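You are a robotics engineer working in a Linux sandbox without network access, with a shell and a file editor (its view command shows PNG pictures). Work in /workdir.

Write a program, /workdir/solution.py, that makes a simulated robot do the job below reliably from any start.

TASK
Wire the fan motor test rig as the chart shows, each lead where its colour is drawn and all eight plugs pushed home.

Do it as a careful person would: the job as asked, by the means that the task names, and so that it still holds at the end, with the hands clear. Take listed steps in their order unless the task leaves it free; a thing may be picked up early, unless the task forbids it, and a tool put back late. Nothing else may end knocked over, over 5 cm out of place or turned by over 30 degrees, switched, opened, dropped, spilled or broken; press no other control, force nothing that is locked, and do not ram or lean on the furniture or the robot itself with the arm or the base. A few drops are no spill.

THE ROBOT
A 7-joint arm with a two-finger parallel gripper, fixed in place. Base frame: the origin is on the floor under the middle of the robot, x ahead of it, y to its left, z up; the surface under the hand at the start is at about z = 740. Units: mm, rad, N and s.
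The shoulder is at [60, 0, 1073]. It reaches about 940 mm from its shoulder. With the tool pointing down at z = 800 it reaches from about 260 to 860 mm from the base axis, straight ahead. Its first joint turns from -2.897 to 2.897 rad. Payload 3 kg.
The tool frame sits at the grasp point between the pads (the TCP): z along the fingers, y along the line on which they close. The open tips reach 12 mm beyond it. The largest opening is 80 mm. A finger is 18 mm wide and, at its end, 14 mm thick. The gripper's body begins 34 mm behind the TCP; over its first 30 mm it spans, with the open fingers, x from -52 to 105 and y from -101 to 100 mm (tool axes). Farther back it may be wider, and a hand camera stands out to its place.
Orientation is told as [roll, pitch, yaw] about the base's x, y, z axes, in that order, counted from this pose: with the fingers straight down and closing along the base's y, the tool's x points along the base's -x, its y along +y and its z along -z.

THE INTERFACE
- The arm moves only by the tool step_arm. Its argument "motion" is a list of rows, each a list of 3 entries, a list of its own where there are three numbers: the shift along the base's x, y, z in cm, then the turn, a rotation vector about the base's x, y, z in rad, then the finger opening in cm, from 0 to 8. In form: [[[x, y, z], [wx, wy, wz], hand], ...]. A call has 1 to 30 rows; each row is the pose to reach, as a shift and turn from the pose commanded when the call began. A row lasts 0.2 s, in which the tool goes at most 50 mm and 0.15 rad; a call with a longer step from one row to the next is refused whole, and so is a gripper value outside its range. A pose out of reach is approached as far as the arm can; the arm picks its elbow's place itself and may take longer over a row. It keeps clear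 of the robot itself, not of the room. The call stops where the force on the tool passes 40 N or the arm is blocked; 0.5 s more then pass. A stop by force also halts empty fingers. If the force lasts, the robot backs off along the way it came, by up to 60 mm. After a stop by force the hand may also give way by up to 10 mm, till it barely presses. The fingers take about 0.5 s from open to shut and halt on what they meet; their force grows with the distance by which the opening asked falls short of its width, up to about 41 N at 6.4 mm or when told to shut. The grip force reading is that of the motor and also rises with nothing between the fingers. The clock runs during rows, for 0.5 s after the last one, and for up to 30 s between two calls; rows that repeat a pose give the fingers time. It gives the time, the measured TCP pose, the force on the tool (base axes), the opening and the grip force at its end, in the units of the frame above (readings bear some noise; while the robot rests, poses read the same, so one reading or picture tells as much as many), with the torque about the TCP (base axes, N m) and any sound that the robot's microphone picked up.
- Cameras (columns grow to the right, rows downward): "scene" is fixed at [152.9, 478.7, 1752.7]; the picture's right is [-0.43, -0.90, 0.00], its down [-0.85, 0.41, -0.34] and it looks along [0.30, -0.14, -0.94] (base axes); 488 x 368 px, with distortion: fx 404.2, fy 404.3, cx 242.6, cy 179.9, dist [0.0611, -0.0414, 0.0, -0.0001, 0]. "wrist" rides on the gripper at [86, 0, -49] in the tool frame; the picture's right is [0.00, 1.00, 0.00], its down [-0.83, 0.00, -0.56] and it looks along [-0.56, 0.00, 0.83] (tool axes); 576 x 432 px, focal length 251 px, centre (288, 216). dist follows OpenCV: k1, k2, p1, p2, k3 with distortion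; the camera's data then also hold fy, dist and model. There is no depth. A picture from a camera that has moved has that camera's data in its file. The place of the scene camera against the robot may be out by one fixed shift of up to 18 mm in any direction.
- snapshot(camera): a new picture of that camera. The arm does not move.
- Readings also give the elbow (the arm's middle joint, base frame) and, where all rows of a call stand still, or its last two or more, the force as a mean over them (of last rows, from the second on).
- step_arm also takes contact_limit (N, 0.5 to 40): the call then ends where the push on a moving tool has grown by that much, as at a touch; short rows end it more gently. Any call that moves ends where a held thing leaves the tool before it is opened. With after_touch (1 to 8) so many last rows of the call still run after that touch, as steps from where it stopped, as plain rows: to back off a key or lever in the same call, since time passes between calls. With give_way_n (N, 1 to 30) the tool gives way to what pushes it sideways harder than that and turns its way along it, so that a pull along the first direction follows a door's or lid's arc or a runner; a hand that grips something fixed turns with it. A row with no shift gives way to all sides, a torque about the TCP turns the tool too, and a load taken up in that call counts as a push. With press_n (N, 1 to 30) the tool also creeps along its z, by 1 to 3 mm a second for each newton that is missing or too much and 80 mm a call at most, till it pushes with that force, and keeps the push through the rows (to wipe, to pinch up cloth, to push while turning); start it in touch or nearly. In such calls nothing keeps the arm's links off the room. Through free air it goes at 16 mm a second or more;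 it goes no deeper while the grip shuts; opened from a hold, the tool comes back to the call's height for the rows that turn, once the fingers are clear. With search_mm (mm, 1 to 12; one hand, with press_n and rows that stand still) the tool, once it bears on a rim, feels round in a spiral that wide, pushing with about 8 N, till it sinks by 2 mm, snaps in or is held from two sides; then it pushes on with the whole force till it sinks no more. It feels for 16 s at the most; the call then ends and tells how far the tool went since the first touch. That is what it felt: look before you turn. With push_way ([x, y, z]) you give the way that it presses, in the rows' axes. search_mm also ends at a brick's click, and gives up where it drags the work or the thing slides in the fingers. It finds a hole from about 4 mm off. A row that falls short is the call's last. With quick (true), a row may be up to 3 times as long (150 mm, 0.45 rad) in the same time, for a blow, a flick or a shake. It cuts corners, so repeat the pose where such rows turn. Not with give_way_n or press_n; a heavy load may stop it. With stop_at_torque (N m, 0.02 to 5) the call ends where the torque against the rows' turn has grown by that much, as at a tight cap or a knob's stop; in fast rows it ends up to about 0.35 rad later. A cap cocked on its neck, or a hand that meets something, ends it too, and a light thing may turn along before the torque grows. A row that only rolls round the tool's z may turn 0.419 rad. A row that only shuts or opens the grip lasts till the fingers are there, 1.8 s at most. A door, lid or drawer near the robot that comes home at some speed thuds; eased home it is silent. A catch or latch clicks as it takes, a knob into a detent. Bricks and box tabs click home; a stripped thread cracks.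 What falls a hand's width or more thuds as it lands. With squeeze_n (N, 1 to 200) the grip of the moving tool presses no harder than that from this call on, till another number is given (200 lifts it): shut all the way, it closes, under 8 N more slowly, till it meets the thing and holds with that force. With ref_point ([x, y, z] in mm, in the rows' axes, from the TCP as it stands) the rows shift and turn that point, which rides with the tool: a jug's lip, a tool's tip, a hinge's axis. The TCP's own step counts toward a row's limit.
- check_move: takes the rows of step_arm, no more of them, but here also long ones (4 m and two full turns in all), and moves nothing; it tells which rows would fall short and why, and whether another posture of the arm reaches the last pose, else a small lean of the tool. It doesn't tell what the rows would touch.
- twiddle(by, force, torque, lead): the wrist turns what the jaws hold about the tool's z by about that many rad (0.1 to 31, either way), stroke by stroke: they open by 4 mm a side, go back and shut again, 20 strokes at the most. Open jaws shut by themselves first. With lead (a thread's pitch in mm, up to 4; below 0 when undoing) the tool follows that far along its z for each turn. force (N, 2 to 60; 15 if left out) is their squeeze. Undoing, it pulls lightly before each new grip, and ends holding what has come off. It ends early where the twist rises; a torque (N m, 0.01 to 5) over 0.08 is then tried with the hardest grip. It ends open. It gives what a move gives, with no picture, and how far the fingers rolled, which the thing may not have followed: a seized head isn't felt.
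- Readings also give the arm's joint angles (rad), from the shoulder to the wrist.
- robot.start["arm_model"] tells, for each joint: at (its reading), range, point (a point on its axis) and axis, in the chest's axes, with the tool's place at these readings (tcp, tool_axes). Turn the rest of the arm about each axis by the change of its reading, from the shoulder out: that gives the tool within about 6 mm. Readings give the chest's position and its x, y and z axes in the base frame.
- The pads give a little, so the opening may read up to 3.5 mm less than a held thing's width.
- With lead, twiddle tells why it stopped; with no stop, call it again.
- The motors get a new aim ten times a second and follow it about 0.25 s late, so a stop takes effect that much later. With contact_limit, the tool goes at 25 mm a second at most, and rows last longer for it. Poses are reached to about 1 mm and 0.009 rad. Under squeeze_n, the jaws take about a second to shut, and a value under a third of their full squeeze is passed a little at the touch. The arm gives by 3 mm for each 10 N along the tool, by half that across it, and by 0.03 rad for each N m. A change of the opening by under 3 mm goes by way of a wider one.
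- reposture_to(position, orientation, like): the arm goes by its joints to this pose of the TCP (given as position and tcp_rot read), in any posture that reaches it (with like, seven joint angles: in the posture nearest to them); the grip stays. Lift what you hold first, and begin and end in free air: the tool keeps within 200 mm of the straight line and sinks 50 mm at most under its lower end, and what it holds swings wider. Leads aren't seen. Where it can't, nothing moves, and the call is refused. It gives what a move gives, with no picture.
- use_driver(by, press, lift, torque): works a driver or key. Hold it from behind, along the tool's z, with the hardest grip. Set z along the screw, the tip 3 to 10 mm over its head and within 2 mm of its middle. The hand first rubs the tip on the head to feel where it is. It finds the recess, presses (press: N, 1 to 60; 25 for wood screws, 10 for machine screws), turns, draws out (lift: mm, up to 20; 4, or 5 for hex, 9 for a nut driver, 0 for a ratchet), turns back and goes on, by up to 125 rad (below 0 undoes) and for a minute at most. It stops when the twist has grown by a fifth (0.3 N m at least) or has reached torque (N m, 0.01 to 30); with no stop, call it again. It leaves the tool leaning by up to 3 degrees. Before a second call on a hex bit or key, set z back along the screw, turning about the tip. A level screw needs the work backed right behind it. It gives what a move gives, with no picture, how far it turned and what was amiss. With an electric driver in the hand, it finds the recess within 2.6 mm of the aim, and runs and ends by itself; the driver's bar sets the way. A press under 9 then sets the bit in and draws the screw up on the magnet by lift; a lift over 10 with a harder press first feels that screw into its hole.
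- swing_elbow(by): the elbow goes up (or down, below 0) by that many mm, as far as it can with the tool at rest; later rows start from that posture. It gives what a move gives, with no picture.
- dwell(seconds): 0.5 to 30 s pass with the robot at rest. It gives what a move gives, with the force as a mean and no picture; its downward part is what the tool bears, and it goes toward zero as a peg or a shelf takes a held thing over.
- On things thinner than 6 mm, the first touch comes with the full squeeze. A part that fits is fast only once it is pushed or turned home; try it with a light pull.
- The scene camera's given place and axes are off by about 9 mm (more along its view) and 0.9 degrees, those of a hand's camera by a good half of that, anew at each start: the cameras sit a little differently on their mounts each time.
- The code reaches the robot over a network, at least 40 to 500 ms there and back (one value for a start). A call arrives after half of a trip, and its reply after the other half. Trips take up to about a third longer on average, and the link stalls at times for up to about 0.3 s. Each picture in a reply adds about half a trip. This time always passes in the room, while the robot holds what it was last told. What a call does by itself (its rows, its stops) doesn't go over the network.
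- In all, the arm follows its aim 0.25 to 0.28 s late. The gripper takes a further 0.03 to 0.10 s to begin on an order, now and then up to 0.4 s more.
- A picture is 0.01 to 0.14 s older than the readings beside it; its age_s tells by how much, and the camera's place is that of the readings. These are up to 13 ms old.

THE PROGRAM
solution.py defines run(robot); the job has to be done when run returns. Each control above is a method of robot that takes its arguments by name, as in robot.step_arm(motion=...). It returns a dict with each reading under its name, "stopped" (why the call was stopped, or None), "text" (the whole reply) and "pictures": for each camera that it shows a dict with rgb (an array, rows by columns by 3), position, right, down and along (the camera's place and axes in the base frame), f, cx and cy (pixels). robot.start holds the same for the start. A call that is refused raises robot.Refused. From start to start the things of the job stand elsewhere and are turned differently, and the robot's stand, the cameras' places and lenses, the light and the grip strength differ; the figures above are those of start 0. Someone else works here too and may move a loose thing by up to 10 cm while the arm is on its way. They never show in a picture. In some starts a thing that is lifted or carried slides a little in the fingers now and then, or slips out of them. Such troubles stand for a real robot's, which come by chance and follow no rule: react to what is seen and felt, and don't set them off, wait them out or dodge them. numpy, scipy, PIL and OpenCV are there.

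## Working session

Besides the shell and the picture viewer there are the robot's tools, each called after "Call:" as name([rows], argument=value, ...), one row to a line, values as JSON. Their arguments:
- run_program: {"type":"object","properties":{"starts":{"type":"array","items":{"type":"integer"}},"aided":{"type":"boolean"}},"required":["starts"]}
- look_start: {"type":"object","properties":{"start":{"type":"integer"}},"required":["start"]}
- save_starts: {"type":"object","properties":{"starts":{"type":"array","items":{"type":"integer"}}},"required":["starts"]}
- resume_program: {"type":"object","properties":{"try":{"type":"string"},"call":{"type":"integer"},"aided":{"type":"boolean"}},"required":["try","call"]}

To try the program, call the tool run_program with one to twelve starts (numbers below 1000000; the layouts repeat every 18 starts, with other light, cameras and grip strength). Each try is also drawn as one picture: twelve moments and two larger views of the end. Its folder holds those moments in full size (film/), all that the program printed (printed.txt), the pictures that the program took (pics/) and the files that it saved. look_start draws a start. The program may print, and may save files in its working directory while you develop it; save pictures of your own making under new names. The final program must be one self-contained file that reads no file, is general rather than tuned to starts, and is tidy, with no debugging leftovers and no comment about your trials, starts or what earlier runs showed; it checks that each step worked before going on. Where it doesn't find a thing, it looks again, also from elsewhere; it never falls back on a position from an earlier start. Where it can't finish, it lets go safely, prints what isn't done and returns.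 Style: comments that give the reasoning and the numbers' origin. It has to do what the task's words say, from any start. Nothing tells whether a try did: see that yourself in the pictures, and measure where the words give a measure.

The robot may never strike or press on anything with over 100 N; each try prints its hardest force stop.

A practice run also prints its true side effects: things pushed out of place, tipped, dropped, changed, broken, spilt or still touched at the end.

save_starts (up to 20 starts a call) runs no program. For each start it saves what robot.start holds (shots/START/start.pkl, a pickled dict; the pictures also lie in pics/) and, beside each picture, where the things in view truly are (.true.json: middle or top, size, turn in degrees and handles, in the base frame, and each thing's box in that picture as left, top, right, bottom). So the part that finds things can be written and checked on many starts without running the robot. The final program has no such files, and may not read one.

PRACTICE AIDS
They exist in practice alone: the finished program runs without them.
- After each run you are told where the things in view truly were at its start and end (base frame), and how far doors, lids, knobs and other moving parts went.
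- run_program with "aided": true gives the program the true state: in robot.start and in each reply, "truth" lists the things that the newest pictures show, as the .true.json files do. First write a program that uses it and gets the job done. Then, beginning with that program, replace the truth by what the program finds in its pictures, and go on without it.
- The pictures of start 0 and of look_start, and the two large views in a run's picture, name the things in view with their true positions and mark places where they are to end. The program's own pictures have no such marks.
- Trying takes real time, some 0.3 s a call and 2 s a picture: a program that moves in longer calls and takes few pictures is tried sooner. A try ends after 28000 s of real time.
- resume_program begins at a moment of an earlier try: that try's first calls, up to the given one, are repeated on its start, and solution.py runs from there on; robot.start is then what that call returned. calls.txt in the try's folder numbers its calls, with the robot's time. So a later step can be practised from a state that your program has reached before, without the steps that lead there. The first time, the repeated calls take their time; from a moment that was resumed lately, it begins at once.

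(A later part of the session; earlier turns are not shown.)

View /workdir/v/a.png

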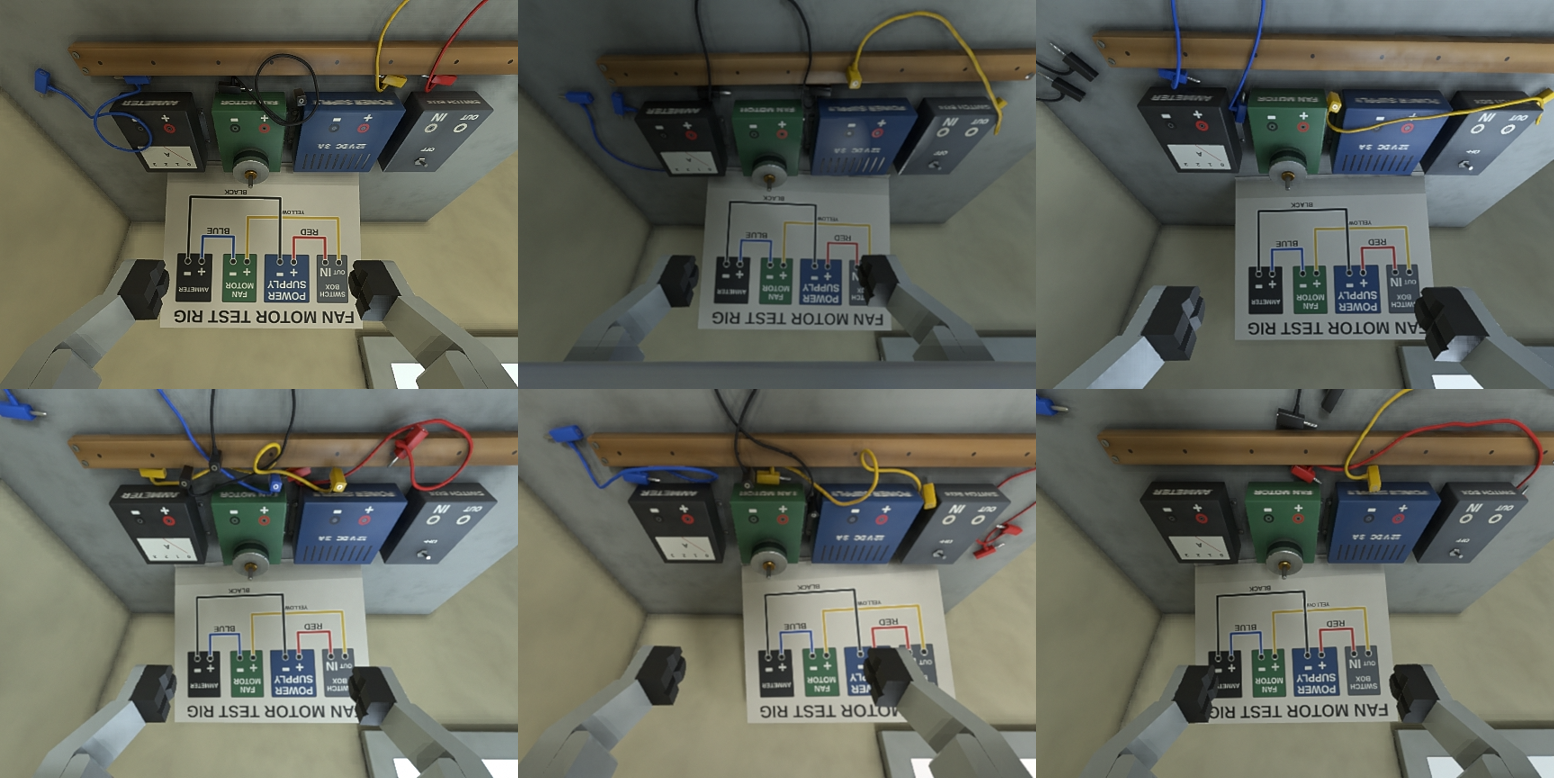

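```bash
cd /workdir && ls && wc -l src/*.py && cat build.sh && cat src/a_base.py src/b_rig.py
```

```text
ba0.py
build.sh
cache
dev.py
exp1.py
exp2.py
exp_flip.py
fails.py
h.npy
kin.py
lg.py
lib0.py
m1.py
m2.py
mkcache.py
mont.py
pics
runs
short.py
shots
solution.py
src
src_old013
src_old014
start0
t10.py
t11.py
t12.py
t13.py
t14.py
t15.py
t16.py
t17.py
t18.py
t19.py
t2.py
t20.py
t21.py
t22.py
t23.py
t24.py
t25.py
t26.py
t3.py
t4.py
t5.py
t6.py
t7.py
t8.py
t9.py
t_cal.py
t_rig.py
t_view.py
v
   95 src/a_base.py
  135 src/b_rig.py
  150 src/c_sight.py
  245 src/d_plug.py
   83 src/e_cable.py
  166 src/f_arm.py
  145 src/g_room.py
  266 src/h_plan.py
  393 src/i_job.py
  116 src/z_debug.py
 1794 total
#!/bin/bash
cd /workdir
python - "$@" <<'P'
import glob,sys
files=sorted(glob.glob('src/[a-y]_*.py'))+[f if f!='debug' else 'src/z_debug.py' for f in sys.argv[1:]]
open('solution.py','w').write('\n\n'.join(open(f).read().rstrip('\n')+'\n' for f in files))
P
python -c "import ast;ast.parse(open('solution.py').read())" && wc -l solution.py
from collections import Counter
from itertools import product
from types import SimpleNamespace

import cv2
import numpy as np
from scipy import ndimage
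from scipy.optimize import least_squares
from scipy.sparse import csgraph
from scipy.spatial import cKDTree
from scipy.spatial.transform import Rotation

UP = np.array([0.0, 0.0, 1.0])
TOOL_DOWN = np.diag([-1.0, 1.0, -1.0])     # the tool's axes at tcp_rot = 0
TABLE_Z = 740.0                            # from the task; refined with the rig


def unit(v):
    v = np.asarray(v, float)
    return v / (np.linalg.norm(v, axis=-1, keepdims=True) + 1e-12)


# The hand camera in the tool's frame, as the task gives it.
CAMERA_AT = np.array([86.0, 0.0, -49.0])
CAMERA_AXES = unit([[0, 1, 0], [-0.827, 0, -0.562], [-0.562, 0, 0.827]]).T


def turn(vector):
    return Rotation.from_rotvec(vector).as_matrix()


def turn_of(matrix):
    return Rotation.from_matrix(matrix).as_rotvec()


def yawed(angle):
    return turn(np.multiply.outer(angle, UP))


def tool_axes(heading, pitch=0.0):
    """Tool axes; at heading 0 the camera is on the robot's side, and pitch > 0 lifts it."""
    return yawed(heading) @ turn(np.multiply.outer(pitch, [0, 1, 0])) @ TOOL_DOWN


class View:
    """A picture with its camera's pose (columns of R: right, down, along)."""

    def __init__(self, picture):
        self.rgb = np.ascontiguousarray(picture["rgb"][..., :3], np.uint8)
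        axes = np.array([picture[k] for k in ("right", "down", "along")], float).T
        u, _, vt = np.linalg.svd(axes)
        self.told = (u @ vt, np.array(picture["position"], float))
        self.R, self.t = self.told
        # Pixel centres lie at half numbers in the given cx and cy.
        self.K = np.array([[picture["f"], 0, picture["cx"] - 0.5],
                           [0, picture.get("fy", picture["f"]), picture["cy"] - 0.5], [0, 0, 1]])
        if picture.get("dist") is not None:
            self.rgb = cv2.undistort(self.rgb, self.K, np.array(picture["dist"], float))
        self.size = self.rgb.shape[1::-1]

    def place(self, mount, rig):
        """Apply the mount's error (turn, shift) and go into the rig's frame."""
        R, t = rig.R.T @ self.told[0], rig.R.T @ (self.told[1] - rig.t)
        self.R, self.t = R @ turn(mount[:3]), t + R @ mount[3:]
        # The told pose is steadier than the TCP's reading, so the tool is taken from it.
        self.tool_R = R @ CAMERA_AXES.T
        self.tool_p = t - self.tool_R @ CAMERA_AT
        return self

    def project(self, points):
        c = (np.asarray(points, float) - self.t) @ self.R @ self.K.T
        return c[..., :2] / np.maximum(c[..., 2:], 1e-3)

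    def depth(self, points):
        return (np.asarray(points, float) - self.t) @ self.R[:, 2]

    def rays(self, pixels):
        pixels = np.asarray(pixels, float)
        xy = (pixels - self.K[:2, 2]) / self.K[[0, 1], [0, 1]]
        return np.concatenate([xy, np.ones_like(xy[..., :1])], -1) @ self.R.T

    def flatten(self, image, origin, col_step, row_step, size, border=0):
        """Resample an image of this view on a plane's grid (size: columns, rows)."""
        H = self.K @ self.R.T @ np.column_stack([col_step, row_step, origin - self.t])
        out = cv2.warpPerspective(image, H, size, flags=cv2.INTER_LINEAR | cv2.WARP_INVERSE_MAP,
                                  borderValue=(border,) * 4)
        if min(H[2] @ [c, r, 1] for c in (0, size[0]) for r in (0, size[1])) < 1:
            behind = H[2, 0] * np.arange(size[0]) + H[2, 1] * np.arange(size[1])[:, None] + H[2, 2] < 1
            out[behind] = border
        return out


def ramp(value, low, high):
    """0 at low, 1 at high, straight between."""
    return np.clip((value - low) / (high - low), 0, 1)
# The rig in its own frame: origin on the table below the middle of the row of
# sockets, x towards the chart, y to the left. All sizes were triangulated from
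# hand camera pictures of the rig.
BOX_TOP, RAIL_TOP = 52.0, 22.0
BOX_X = (-32.0, 107.0)
BOX_Y = {"switch": (181.0, 283.0), "supply": (5.0, 155.0), "motor": (-131.0, -21.0),
         "meter": (-283.0, -169.0)}
RAIL_X, RAIL_Y = (-103.0, -67.0), (-310.0, 310.0)
SOCKET_Y = (255.0, 209.0, 103.0, 57.0, -53.0, -99.0, -203.0, -249.0)
HOLE_X, HOLE_Y = -85.0, (276.0, 204.0, 116.0, 44.0, -44.0, -116.0, -204.0, -276.0)


class Rig:
    def __init__(self, x, y, z, heading):
        self.pose = np.array([x, y, z, heading], float)
        self.R, self.t = yawed(heading), self.pose[:3]

    def to_base(self, points):
        return np.asarray(points, float) @ self.R.T + self.t


def rig_colours(rgb):
    """How much each pixel looks like the blue box, the green box and the rail."""
    r, g, b = np.log(cv2.GaussianBlur(rgb.astype("f4"), (0, 0), 0.7) + 8).transpose(2, 0, 1)
    blue = np.clip((np.minimum(b - r, 2 * (b - g)) - 0.35) / 0.2, 0, 1)
    green = np.clip((np.minimum(g - r, 2 * (g - b)) - 0.15) / 0.15, 0, 1)
    wood = np.clip((np.minimum(2 * (r - g), r - b) - 0.25) / 0.2, 0, 1) * (g - b > 0.12)
    return [c.astype("f4") for c in (blue, green, wood)]


def match_rig(view, centre, reach, headings, cell):
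    """Best (score 0..1, Rig) for the two coloured boxes and the rail in a view."""
    colours = rig_colours(view.rgb)
    parts = [(BOX_TOP, BOX_X, BOX_Y["supply"], 30), (BOX_TOP, BOX_X, BOX_Y["motor"], 30),
             (RAIL_TOP, RAIL_X, RAIL_Y, 30)]
    half = int((reach + 360) / cell)
    inner = int(reach / cell)
    best = (-1.0, None)
    for heading in headings:
        R = yawed(heading)
        score = 0
        for colour, (z, xs, ys, rim) in zip(colours, parts):
            middle = R @ [np.mean(xs), np.mean(ys), z] + [centre[0], centre[1], TABLE_Z]
            flat = view.flatten(colour, middle - half * cell * (R[:, 0] + R[:, 1]),
                                cell * R[:, 0], cell * R[:, 1], (2 * half + 1,) * 2)
            small = [int(np.ptp(s) / cell / 2) * 2 + 1 for s in (xs, ys)]
            large = [s + 2 * int(rim / cell) for s in small]
            inside = cv2.boxFilter(flat, -1, tuple(small), normalize=False)
            around = cv2.boxFilter(flat, -1, tuple(large), normalize=False) - inside
            fit = inside / np.prod(small) - around / (np.prod(large) - np.prod(small))
            score = score + fit[half - inner:half + inner + 1, half - inner:half + inner + 1] / 3
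        row, col = np.unravel_index(np.argmax(score), score.shape)
        if score[row, col] > best[0]:
            x, y, _ = R @ [(col - inner) * cell, (row - inner) * cell, 0]
            best = (float(score[row, col]), Rig(centre[0] + x, centre[1] + y, TABLE_Z, heading))
    return best


def spot_rig(view):
    """Search the arm's whole reach coarsely, then finely round the best fit."""
    _, rig = match_rig(view, (0, 0), 900, np.radians(np.arange(0, 360, 3)), 10.0)
    return match_rig(view, rig.t, 40, rig.pose[3] + np.radians(np.arange(-4, 4.1, 0.5)), 2.0)


MARKS = np.array([(0, y, BOX_TOP) for y in SOCKET_Y] + [(HOLE_X, y, RAIL_TOP) for y in HOLE_Y])
RING_RADIUS, HOLE_RADIUS = 8.7, 2.5        # a socket's printed ring; a hole in the rail


def find_mark(view, index, point, reach):
    """Pixel of the round mark near a point (rig frame), or None if it isn't plain."""
    socket = index < len(SOCKET_Y)
    radius, cell = (RING_RADIUS, 0.5) if socket else (HOLE_RADIUS, 0.35)
    pixel = view.project(point)
    if not ((pixel > 15) & (pixel < np.array(view.size) - 15)).all() or unit(view.t - point)[2] < 0.45:
        return None
    rim, free = int(radius / cell) + 6, int(reach / cell)
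    corner = point - [(rim + free) * cell, (rim + free) * cell, 0]
    flat = view.flatten(view.rgb, corner, [cell, 0, 0], [0, cell, 0], (2 * (rim + free) + 1,) * 2)
    flat = np.log(cv2.GaussianBlur(flat.astype("f4"), (0, 0), 1.0) + 15)
    gx, gy = (cv2.Sobel(flat, -1, *d) / 8 / cell for d in ((1, 0), (0, 1)))
    dy, dx = np.mgrid[-rim:rim + 1, -rim:rim + 1] * cell
    r = np.hypot(dx, dy) + 1e-6
    ring = np.exp(-0.5 * ((r - radius) / 0.5) ** 2)
    # The colour step across the circle, in four quarters: a true mark has the
    # same step in all of them, a cable or a letter only in some.
    steps = []
    for quarter in ((dx >= 0) & (dy > 0), (dx > 0) & (dy <= 0), (dx <= 0) & (dy < 0), (dx < 0) & (dy >= 0)):
        k = ring * quarter / (ring * quarter).sum() / r
        step = cv2.filter2D(gx, -1, (k * dx).astype("f4")) + cv2.filter2D(gy, -1, (k * dy).astype("f4"))
        steps.append(step[rim:-rim, rim:-rim])
    mean = np.mean(steps, 0)
    strength = np.linalg.norm(mean, axis=-1) if socket else mean.sum(-1) / np.sqrt(3)
    weakest = np.min([(s * unit(mean)).sum(-1) for s in steps], 0)
    even = np.where(weakest > 0.5 * np.abs(strength), strength, 0)
    row, col = np.unravel_index(np.argmax(even), even.shape)
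    if even[row, col] < 0.1 or min(row, col) < 1 or max(row, col) >= 2 * free:
        return None
    peak = []
    for a, b, c in (strength[row, col - 1:col + 2], strength[row - 1:row + 2, col]):
        if b < max(a, c):
            return None
        peak.append(0.5 * (a - c) / (a - 2 * b + c))
    return view.project(point + cell * np.array([col + peak[0] - free, row + peak[1] - free, 0]))


def calibrate(views, rig, mount):
    """Fit the rig's pose and the hand camera's mount to the marks in the views.

    Returns (rig, mount, number of marks that agree within half a pixel)."""
    agree = 0
    for reach in (21.0, 12.0, 3.0):
        seen = [(k, i, find_mark(view.place(mount, rig), i, mark, reach))
                for k, view in enumerate(views) for i, mark in enumerate(MARKS)]
        seen = [(k, i, *pixel) for k, i, pixel in seen if pixel is not None]
        if len(seen) < 8:
            return rig, mount, 0
        seen = np.array(seen)
        which, index = seen[:, 0].astype(int), seen[:, 1].astype(int)

        def misses(x):
            out, trial = np.zeros((len(seen), 2)), Rig(*x[6:])
            for k in np.unique(which):
                pick = which == k
                out[pick] = views[k].place(x[:6], trial).project(MARKS[index[pick]]) - seen[pick, 2:]
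            # The task gives the mount's error as some 5 mm and 0.01 rad.
            return np.r_[out.ravel(), 0.3 * x[:6] / [0.01, 0.01, 0.01, 5, 5, 5]]

        x = np.r_[mount, rig.pose]
        for loss, scale in (("soft_l1", 0.5), ("cauchy", 0.3)):
            x = least_squares(misses, x, loss=loss, f_scale=scale, x_scale="jac").x
        mount, rig = x[:6], Rig(*x[6:])
        agree = int((np.abs(misses(x)[:-6]).reshape(-1, 2).max(1) < 0.5).sum())
    for view in views:
        view.place(mount, rig)
    return rig, mount, agree
```

```bash
cd /workdir && cat src/c_sight.py src/d_plug.py
```

```text
# What stands fixed on the table, as boxes (x, y and z ranges) in the rig's frame.
TABLE_X, TABLE_Y = (-290.0, 330.0), (-468.0, 468.0)
SOLIDS = {"table": (TABLE_X, TABLE_Y, (-30.0, 0.0)),
          "rail": (RAIL_X, RAIL_Y, (0.0, RAIL_TOP)),
          **{name: (BOX_X, ys, (0.0, BOX_TOP)) for name, ys in BOX_Y.items()},
          "rotor": ((39.0, 99.0), (-106.0, -46.0), (BOX_TOP, 95.0))}
SURFACE = {name: i for i, name in enumerate(SOLIDS)}
COLOURS = ("red", "yellow", "blue", "black")
CELL = 2.0                                 # the grid for carving: half a cable's thickness


def ground(points):
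    """The height of the fixed things under each point."""
    x, y = points[..., 0], points[..., 1]
    return np.max([top * ((x > x0) & (x < x1) & (y > y0) & (y < y1))
                   for (x0, x1), (y0, y1), (_, top) in SOLIDS.values()], 0)


def cast(view):
    """For each pixel, the fixed surface that it shows (-1: none) and the point on it."""
    cols, rows = np.meshgrid(np.arange(view.size[0]), np.arange(view.size[1]))
    rays = view.rays(np.dstack([cols, rows])).astype("f4").transpose(2, 0, 1).copy()
    step = 1 / np.where(np.abs(rays) < 1e-6, np.float32(1e-6), rays)
    nearest, surface = np.full(cols.shape, 1e4, "f4"), np.full(cols.shape, -1, "i1")
    for index, box in enumerate(SOLIDS.values()):
        a, b = ((np.array(box)[:, k] - view.t).astype("f4")[:, None, None] * step for k in (0, 1))
        enter, leave = np.minimum(a, b).max(0), np.maximum(a, b).min(0)
        hit = (enter < leave) & (enter > 0) & (enter < nearest)
        nearest[hit], surface[hit] = enter[hit], index
    return surface, view.t.astype("f4")[:, None, None] + nearest * rays


def hand_mask(view, opening, rim=2.0):
    """Pixels that the fingers and the gripper's body cover, with a rim in mm."""
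    # Sections through a finger (z, inner y, outer y), from its outline in pictures.
    sections = ((12 + rim, 0, 14), (-9, 0, 14), (-28, 10, 25), (-45, 10, 27))
    blocks = [[(x, side * (opening / 2 + y), z) for z, inner, outer in pair
               for y in (inner - rim, outer + rim) for x in (-9 - rim, 9 + rim)]
              for pair in zip(sections, sections[1:]) for side in (-1, 1)]
    blocks.append([(x, y, z) for x in (-35, 25) for y in (-101, 101) for z in (-34, -44)])
    mask = np.zeros(view.size[::-1], np.uint8)
    for block in blocks:
        pixels = view.project(np.array(block) @ view.tool_R.T + view.tool_p)
        cv2.fillConvexPoly(mask, cv2.convexHull(np.round(pixels).astype(np.int32)), 1)
    return mask > 0


def shade(x, y):
    """How much darker (in log units) the table is near the rail, the boxes and the wall."""
    total = 0.3 * np.exp(-np.abs(y - TABLE_Y[0]) / 15)
    for name in ("rail", *BOX_Y):
        (x0, x1), (y0, y1), _ = SOLIDS[name]
        away = np.hypot(x - np.clip(x, x0, x1), y - np.clip(y, y0, y1))
        total = total + (0.6 * np.exp(-away / 13) if name == "rail" else 0.85 * np.exp(-away / 28))
    return total


def balanced(view, grey):
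    """Log colours against the grey pixels: (redness, yellowness, brightness)."""
    light = np.log(cv2.GaussianBlur(view.rgb.astype("f4"), (0, 0), 0.6) + 4)
    r, g, b = (light - np.median(light[grey], 0)).transpose(2, 0, 1)
    return r - g, g - b, (r + g + b) / 3


def grown(pixels, size=5):
    return cv2.dilate(pixels.astype("u1"), np.ones((size, size), "u1")) > 0


def read_colours(view, opening):
    """Give the view, per pixel and lead colour, .tint (0 to about 1) and .votes (-1 to 1).

    Against the grey table, (redness, yellowness) is about (1.25, 0.1) for the red
    lead, (0.2, 1.6) for the yellow, (-0.55, -0.75) for the blue, (0.25, 0.35) for
    the rail and (-0.2, -0.35) for the supply; the limits lie between these. The
    black lead is darker than the table by about 1.6."""
    surface, (x, y, view.floor) = cast(view)
    view.hand = hand_mask(view, opening)
    table = (surface == SURFACE["table"]) & ~view.hand
    red, yellow, bright = balanced(view, table if table.sum() > 2000 else ~view.hand)
    blue = -red - yellow

    # Black is what is darker than the face behind it. The table is lit unevenly,
    # so its own brightness is taken from a window wider than a plug.
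    window = np.ones((int(45 * view.K[0, 0] / view.t[2]) // 2 * 2 + 1,) * 2, "u1")
    inner, shaded = table & ~grown(~table), shade(x, y)
    behind = cv2.dilate(np.where(inner, cv2.blur(bright, (3, 3)) + shaded, -3).astype("f4"), window)
    behind = cv2.erode(np.where(inner, behind, 3).astype("f4"), window)
    behind = np.minimum(behind, 0.5) - shaded
    for name, box in list(SOLIDS.items())[1:]:
        top = view.floor > box[2][1] - 0.01
        for face in (top, ~top):
            face = face & (surface == SURFACE[name]) & ~view.hand
            if face.any():
                behind[face] = np.median(bright[face])
    behind[surface < 0] = 0
    chroma = np.hypot(red, yellow)
    plain = 1 - ramp(chroma, 0.25, 0.4)
    # Over the rail, a pixel that lacks the wood's colour is black too, however glossy.
    wood = surface == SURFACE["rail"]
    darker = behind - bright + 1.2 * np.maximum(0.33 - chroma, 0) * ~grown(~wood, 7)
    darker = darker * ramp(-bright, 0.2, 0.5) * plain
    # Closing fills the streaks of gloss and the bright ring on a plug's tail.
    darker = cv2.morphologyEx(darker.astype("f4"), cv2.MORPH_CLOSE, np.ones((window.shape[0] // 12 + 1,) * 2))
    yellow = yellow * ramp(red, -0.1, 0) * ramp(yellow - red, -0.1, 0.2)

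    view.tint = np.dstack([np.clip([red, yellow, blue / 1.1], 0, 1).transpose(1, 2, 0),
                           (-bright - chroma) / 1.3]).astype("f4")
    votes = 2 * ramp(np.dstack([red, yellow - 0.35 * grown(wood, 7), blue, darker]), np.array([0.35, 0.15, 0.3, 0.15], "f4"),
                     np.array([0.75, 0.55, 0.8, 0.8], "f4")) - 1
    supply = grown(surface == SURFACE["supply"])
    votes[supply, 2] = (ramp(blue, 0.75, 1.0) - ramp(-blue, -0.4, -0.2))[supply]
    dark = grown(np.isin(surface, [SURFACE["meter"], SURFACE["rotor"]])) | (behind < -1.1)
    votes[dark, 3] = -np.maximum(1 - plain, ramp(bright, -1.0, -0.6))[dark]
    # One lead may hide another; the floor and the sockets' rings have colours of their own.
    votes = np.where((votes < 0) & (votes.max(-1, keepdims=True) > 0.3), 0.3 * votes, votes)
    rings = (np.abs(view.floor - BOX_TOP) < 0.1) & (np.abs(x) < RING_RADIUS + 2)
    rings[rings] = np.hypot(x[rings], np.abs(y[rings, None] - SOCKET_Y).min(1)) < RING_RADIUS + 2
    beyond = grown(surface < 0, 9)
    votes[beyond] = np.minimum(votes[beyond], 0)
    votes[rings] = np.minimum(votes[rings], [0, 1, 1, 0])
    votes[view.hand] = 0
    view.votes = votes.astype("f4")
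    return view


def carve(views, low, high):
    """Points (a CELL apart, between two corners) that the views agree are of each colour."""
    xs, ys, zs = (np.arange(a, b, CELL) for a, b in zip(low, high))
    found = [[] for _ in COLOURS]
    for z in zs:
        yes = np.zeros((len(ys), len(xs), len(COLOURS)), "f4")
        net = yes.copy()
        for view in views:
            plane = (np.array([xs[0], ys[0], z]), [CELL, 0, 0], [0, CELL, 0], (len(xs), len(ys)))
            votes = view.flatten(view.votes, *plane)
            votes[view.flatten(view.floor, *plane) > z] = 0
            yes += np.maximum(votes, 0)
            net += votes
        # Two views fix a point; a vote against counts thrice, but less for black,
        # whose gloss often looks grey.
        agreed = yes + (net - yes) * np.array([3, 3, 3, 1.7], "f4") > 1.6
        for k, points in enumerate(found):
            rows, cols = np.nonzero(agreed[..., k])
            points.append(np.column_stack([xs[cols], ys[rows], np.full(len(rows), z)]))
    clouds = {colour: np.concatenate(points) for colour, points in zip(COLOURS, found)}
    # Deep between the boxes and the rail, black can't be told from shadow.
    x, y, z = clouds["black"].T
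    shadow = (shade(x, y) > 0.5) & (z < RAIL_TOP) | (x > BOX_X[0]) & (shade(x, y) > 0.6) & (z < BOX_TOP)
    clouds["black"] = clouds["black"][~shadow & ((x < BOX_X[1]) | (np.abs(y) > RAIL_Y[1]))]
    return clouds
# A plug, measured in close pictures: a square body with the pin at one end. Its frame
# has the origin in the body's middle, x towards the pin and y towards the side
# where the cable leaves.
HALF = np.array([17.0, 7.0, 7.0])
EDGE_RADIUS = 1.5
PIN_LENGTH, PIN_RADIUS = 18.0, 2.0
SLEEVE_X, SLEEVE_LENGTH = 6.0, 9.0         # the cable's stiff sleeve


class Plug:
    def __init__(self, colour, centre, R, quality=1.0):
        self.colour, self.centre, self.R = colour, np.asarray(centre, float), R
        self.quality = quality             # the share of its outline that the pictures bear out
        self.sure = 0.0                    # how clearly they tell the pin's end from the tail

    def at(self, *local):
        return self.centre + np.stack(np.broadcast_arrays(*local), -1) @ self.R.T

    @property
    def known(self):
        return self.quality > 0.45

    @property
    def axis(self):
        return self.R[:, 0]

    @property
    def tip(self):
        return self.at(HALF[0] + PIN_LENGTH, 0, 0)

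    @property
    def outlet(self):
        """Where the cable leaves, and which way."""
        return self.at(SLEEVE_X, HALF[1], 0), self.R[:, 1]

    def in_hole(self):
        """Whether the pin is in a socket or in a hole of the rail."""
        off = MARKS - self.tip
        return self.axis[2] < -0.9 and ((np.hypot(off[:, 0], off[:, 1]) < 5) & (off[:, 2] > 5)).any()

    def sunk(self):
        """How deep the body or the pin would be in a fixed thing, were this pose right."""
        spine = self.at(np.linspace(-12, 12, 4), 0, 0)
        body = (ground(spine) - spine[:, 2]).max() + 5
        pin = self.at(HALF[0] + 0.7 * PIN_LENGTH, 0, 0)
        return max(body, 0 if self.in_hole() else ground(pin) - pin[2])

    def holds(self, points, rim):
        return (np.abs((points - self.centre) @ self.R) < HALF + rim).all(-1)


def sample(image, pixels, border=0):
    """Values of an image at pixels (any shape, then column and row)."""
    flat = pixels.reshape(-1, pixels.shape[-2], 2).astype("f4")
    out = cv2.remap(image, flat, None, cv2.INTER_LINEAR, borderValue=(border,) * 4)
    return out.reshape(pixels.shape[:-1] + image.shape[2:])


def body_edges():
    """Points on the twelve edges of the body, with the normals of the two faces at each."""
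    rows, eye, core = [], np.eye(3), HALF - EDGE_RADIUS
    for along, count in enumerate((8, 3, 3)):
        i, j = (along + 1) % 3, (along + 2) % 3
        for a, b in ((1, 1), (1, -1), (-1, 1), (-1, -1)):
            rows += [(core * (a * eye[i] + b * eye[j] + s * eye[along]), a * eye[i], b * eye[j])
                     for s in (np.arange(count) + 0.5) / count * 2 - 1]
    return np.array(rows).transpose(1, 0, 2)


EDGES = body_edges()
CORNERS = np.array(list(product((-1, 1), repeat=3))) * (HALF - EDGE_RADIUS)


def outline(plug, eye):
    """Points on the body's outline as seen from the eye, and their outward directions."""
    points, one, two = plug.at(*EDGES[0].T), EDGES[1] @ plug.R.T, EDGES[2] @ plug.R.T
    rays = points - eye
    rim = (rays * one).sum(1) * (rays * two).sum(1) < 0
    out = unit(np.cross(np.cross(one, two), rays))
    out *= np.sign((out * (one + two)).sum(1))[:, None]
    return (points + EDGE_RADIUS * out)[rim], out[rim]


def in_sight(view, points):
    pixels = view.project(points)
    inside = ((pixels > 4) & (pixels < np.array(view.size) - 5)).all(-1) & (view.depth(points) > 20)
    cols, rows = np.where(inside[..., None], pixels, 0).astype(int).T
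    return inside & ~view.hand[rows, cols].T & (view.floor[rows, cols].T < points[..., 2] + 1)


def find_steps(view, tint, points, out, reach):
    """Along each outward line, where the tint falls off (mm), and how plainly (0..1)."""
    along = np.arange(-reach - 1.5, reach + 1.6, 0.25)
    line = sample(tint, view.project(points[:, None] + along[:, None] * out[:, None]))
    fall = -ndimage.gaussian_filter1d(line, 2.0, axis=1, order=1)
    drop = line[:, :-12] - line[:, 12:]
    best = np.argmax(fall[:, 6:-6] * np.maximum(drop, 0) * np.exp(-0.5 * (along[6:-6] / reach) ** 2), 1) + 6
    k = np.arange(len(points))
    a, b, c = fall[k, best - 1], fall[k, best], fall[k, best + 1]
    shift = np.clip(0.5 * (a - c) / np.minimum(a - 2 * b + c, -1e-6), -1, 1)
    return along[best] + 0.25 * shift, ramp(drop[k, best - 6], 0.1, 0.4)


def fit_plug(plug, views, belief=np.zeros((6, 6))):
    """Move the plug until its outline lies on the colour's edges in all views.

    belief is the inverse covariance of the first pose (shift, then 10 times the turn)."""
    tints = [np.ascontiguousarray(view.tint[..., COLOURS.index(plug.colour)]) for view in views]
    first = plug
    for reach in (5.0, 4.0, 4.0, 3.0, 3.0, 2.0, 2.0, 2.0):
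        rows = []
        for view, tint in zip(views, tints):
            points, out = outline(plug, view.t)
            seen = in_sight(view, points)
            if seen.sum() > 3:
                points, out = points[seen], out[seen]
                miss, plain = find_steps(view, tint, points, out, reach)
                # Blur makes the tint spread by about a third of a pixel.
                pixel = view.depth(plug.centre) / view.K[0, 0]
                rows.append(np.column_stack([out, np.cross(points - plug.centre, out) / 10, miss - 0.3 * pixel,
                                             plain, np.full(len(out), 1 / (0.5 + pixel))]))
        if len(rows) < (1 if belief.any() else 2):
            return Plug(plug.colour, plug.centre, plug.R, 0.0)
        rows = np.concatenate(rows)
        J, (miss, plain, sharp) = rows[:, :6], rows[:, 6:].T
        back, step = np.r_[first.centre - plug.centre, 10 * turn_of(first.R @ plug.R.T)], np.zeros(6)
        # No corner can be below the table.
        corners = plug.at(*CORNERS.T)
        lift, depth = np.c_[np.tile(UP, (8, 1)), np.cross(corners - plug.centre, UP) / 10], EDGE_RADIUS - corners[:, 2]
        for _ in range(3):
            weight = 4 * plain * sharp ** 2 / (1 + ((miss - J @ step) / (0.3 * reach)) ** 2)
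            push = 15.0 * (depth > lift @ step)
            step = np.linalg.solve(J.T * weight @ J + lift.T * push @ lift + belief + 0.3 * np.eye(6),
                                   J.T @ (weight * miss) + lift.T @ (push * depth) + belief @ back)
        plug = Plug(plug.colour, plug.centre + step[:3], turn(step[3:] / 10) @ plug.R)
    plug.quality = np.average(plain * np.exp(-0.5 * ((miss - J @ step) * sharp / 0.6) ** 2), weights=sharp)
    return plug


def votes_for(views, colour, points):
    """The mean vote at each point, over the views that see it."""
    seen = np.array([in_sight(view, points) for view in views])
    votes = np.array([sample(view.votes, view.project(points))[..., COLOURS.index(colour)] for view in views])
    return (votes * seen).sum(0) / np.maximum(seen.sum(0), 1)


def pin_shows(plug, views):
    """How much brighter or darker than the ground beside it the pin's place looks."""
    contrast = []
    spine = plug.at(HALF[0] + np.arange(5.0, PIN_LENGTH - 1), 0, 0)
    for view in views:
        across = np.cross(plug.axis, unit(plug.centre - view.t))
        if in_sight(view, spine).all() and np.linalg.norm(across) > 0.6:
            grid = spine[:, None] + np.array([-4.5, -1.2, 0, 1.2, 4.5])[:, None] * unit(across)
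            light = np.log(sample(view.rgb, view.project(grid)).mean(-1) + 8.0)
            beyond = light[:, 1:4] - np.clip(light[:, 1:4], *np.sort(light[:, [0, 4]], 1).T[..., None])
            tinted = sample(view.tint, view.project(spine))[:, :3].max(1) > 0.3
            contrast.append(np.median(np.abs(beyond).max(1) * ~tinted))
    return np.mean(contrast) if contrast else 0.0


def orient(plug, views):
    """Tell the pin's end and the cable's side, which the bare body doesn't show."""
    scores = []
    for flip in (0, np.pi):
        R = plug.R @ turn([0, flip, 0])
        trial = Plug(plug.colour, plug.centre, R)
        # A pin that is seen speaks for this end; one in the air or in the table, against.
        pin = 3 * min(pin_shows(trial, views), 0.3) - 1.5 * ramp(R[2, 0], 0.4, 0.8) - 2 * (trial.sunk() > 2)
        for quarter in range(4):
            trial = Plug(plug.colour, plug.centre, R @ turn([quarter * np.pi / 2, 0, 0]), plug.quality)
            # The sleeve is there, and the same place nearer the tail is bare.
            sleeve, bare = votes_for(views, plug.colour, trial.at(
                np.array([[SLEEVE_X], [-SLEEVE_X]]), HALF[1] + np.arange(4.0, SLEEVE_LENGTH + 4), 0)).mean(1)
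            scores.append((sleeve - 0.5 * bare + pin, flip, trial))
    score, flip, best = max(scores, key=lambda s: s[0])
    best.sure = score - max(s[0] for s in scores if s[1] != flip)
    return best


def settled(plug):
    """A plug that is within the fit's error of resting on the ground lies flat on it."""
    floor = ground(plug.centre)
    if plug.centre[2] - floor < HALF[2] + 1.3 and abs(plug.axis[2]) < 0.25:
        side = plug.R[:, 1 + np.argmax(np.abs(plug.R[2, 1:]))]
        side = side * np.sign(side[2])
        plug.R = turn(unit(np.cross(side, UP)) * np.arccos(min(side[2], 1))) @ plug.R
        plug.centre[2] = floor + HALF[2]
    return plug


def spread_directions(count):
    """Directions spread evenly over the upper half of a sphere."""
    z, angle = (np.arange(count) + 0.5) / count, np.arange(count) * np.pi * (3 - np.sqrt(5))
    return np.column_stack([np.sqrt(1 - z * z) * np.cos(angle), np.sqrt(1 - z * z) * np.sin(angle), z])


def frame_along(axis):
    side = unit(np.cross(UP if abs(axis[2]) < 0.9 else [1, 0, 0], axis))
    return np.column_stack([axis, side, np.cross(axis, side)])


def find_plugs(colour, points, views):
    """Plugs among the carved points of one colour, the best first."""
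    if len(points) < 100:
        return []
    low = points.min(0) - 16 * CELL
    cells = np.round((points - low) / CELL).astype(int)
    grid = np.zeros(cells.max(0) + 17, "f4")
    grid[tuple(cells.T)] = 1
    grid = ndimage.uniform_filter(grid, 5)          # about the cube that fits into a body
    thick = grid[tuple(cells.T)]
    frames = [frame_along(axis) for axis in spread_directions(120)]
    spines = np.array([R[:, 0] for R in frames])[:, None] * np.linspace(-13, 13, 7)[:, None]
    seeds = points[(thick > 0.5) & (cells % 2 == 0).all(1)]
    if not len(seeds):
        return []
    filled = grid[tuple(np.round((seeds[:, None, None] + spines - low) / CELL).astype(int).T)].mean(0).T
    # The carved hull is too full above a plug, so of two equal places the lower wins.
    filled -= 0.002 * seeds[:, 2:]
    plugs = []
    for _ in range(10):
        seed, way = np.unravel_index(np.argmax(filled), filled.shape)
        if filled[seed, way] < 0.4:
            break
        close = sorted(views, key=lambda view: np.linalg.norm(view.t - seeds[seed]))
        close = [view for view in close if in_sight(view, seeds[[seed]])[0]][:7]
        starts = [Plug(colour, seeds[seed], frames[way] @ turn([roll, 0, 0])) for roll in (0, np.pi / 4)]
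        if seeds[seed, 2] < 2 * HALF[2] + 2 and frames[way][2, 0] < 0.7:
            starts.append(Plug(colour, [*seeds[seed, :2], HALF[2]], frame_along(unit(frames[way][:, 0] * [1, 1, 0]))))
        plug = max((fit_plug(start, close) for start in starts), key=lambda p: p.quality)
        plugs.append((plug, close))
        alike = np.abs(spines[:, -1] @ frames[way][:, 0]) > 13 * np.cos(0.6)
        filled[np.ix_(np.linalg.norm(seeds - seeds[seed], axis=1) < 9, alike)] = 0
        if plug.quality > 0.5:
            filled[plug.holds(seeds, 4.0)] = 0
    kept = []
    for plug, close in sorted(plugs, key=lambda p: -p[0].quality):
        spine = plug.at(np.linspace(-13, 13, 7), 0, 0)
        if plug.quality > 0.2 and not any(other.holds(spine, 2.0).any() for other in kept):
            plug = orient(plug, close)
            solid = votes_for(close, colour, plug.at(np.linspace(-13, 13, 7)[None], 0, 0)).mean()
            if plug.sunk() < 2 and solid > 0.3:
                kept.append(settled(plug))
    return kept[:2]
```

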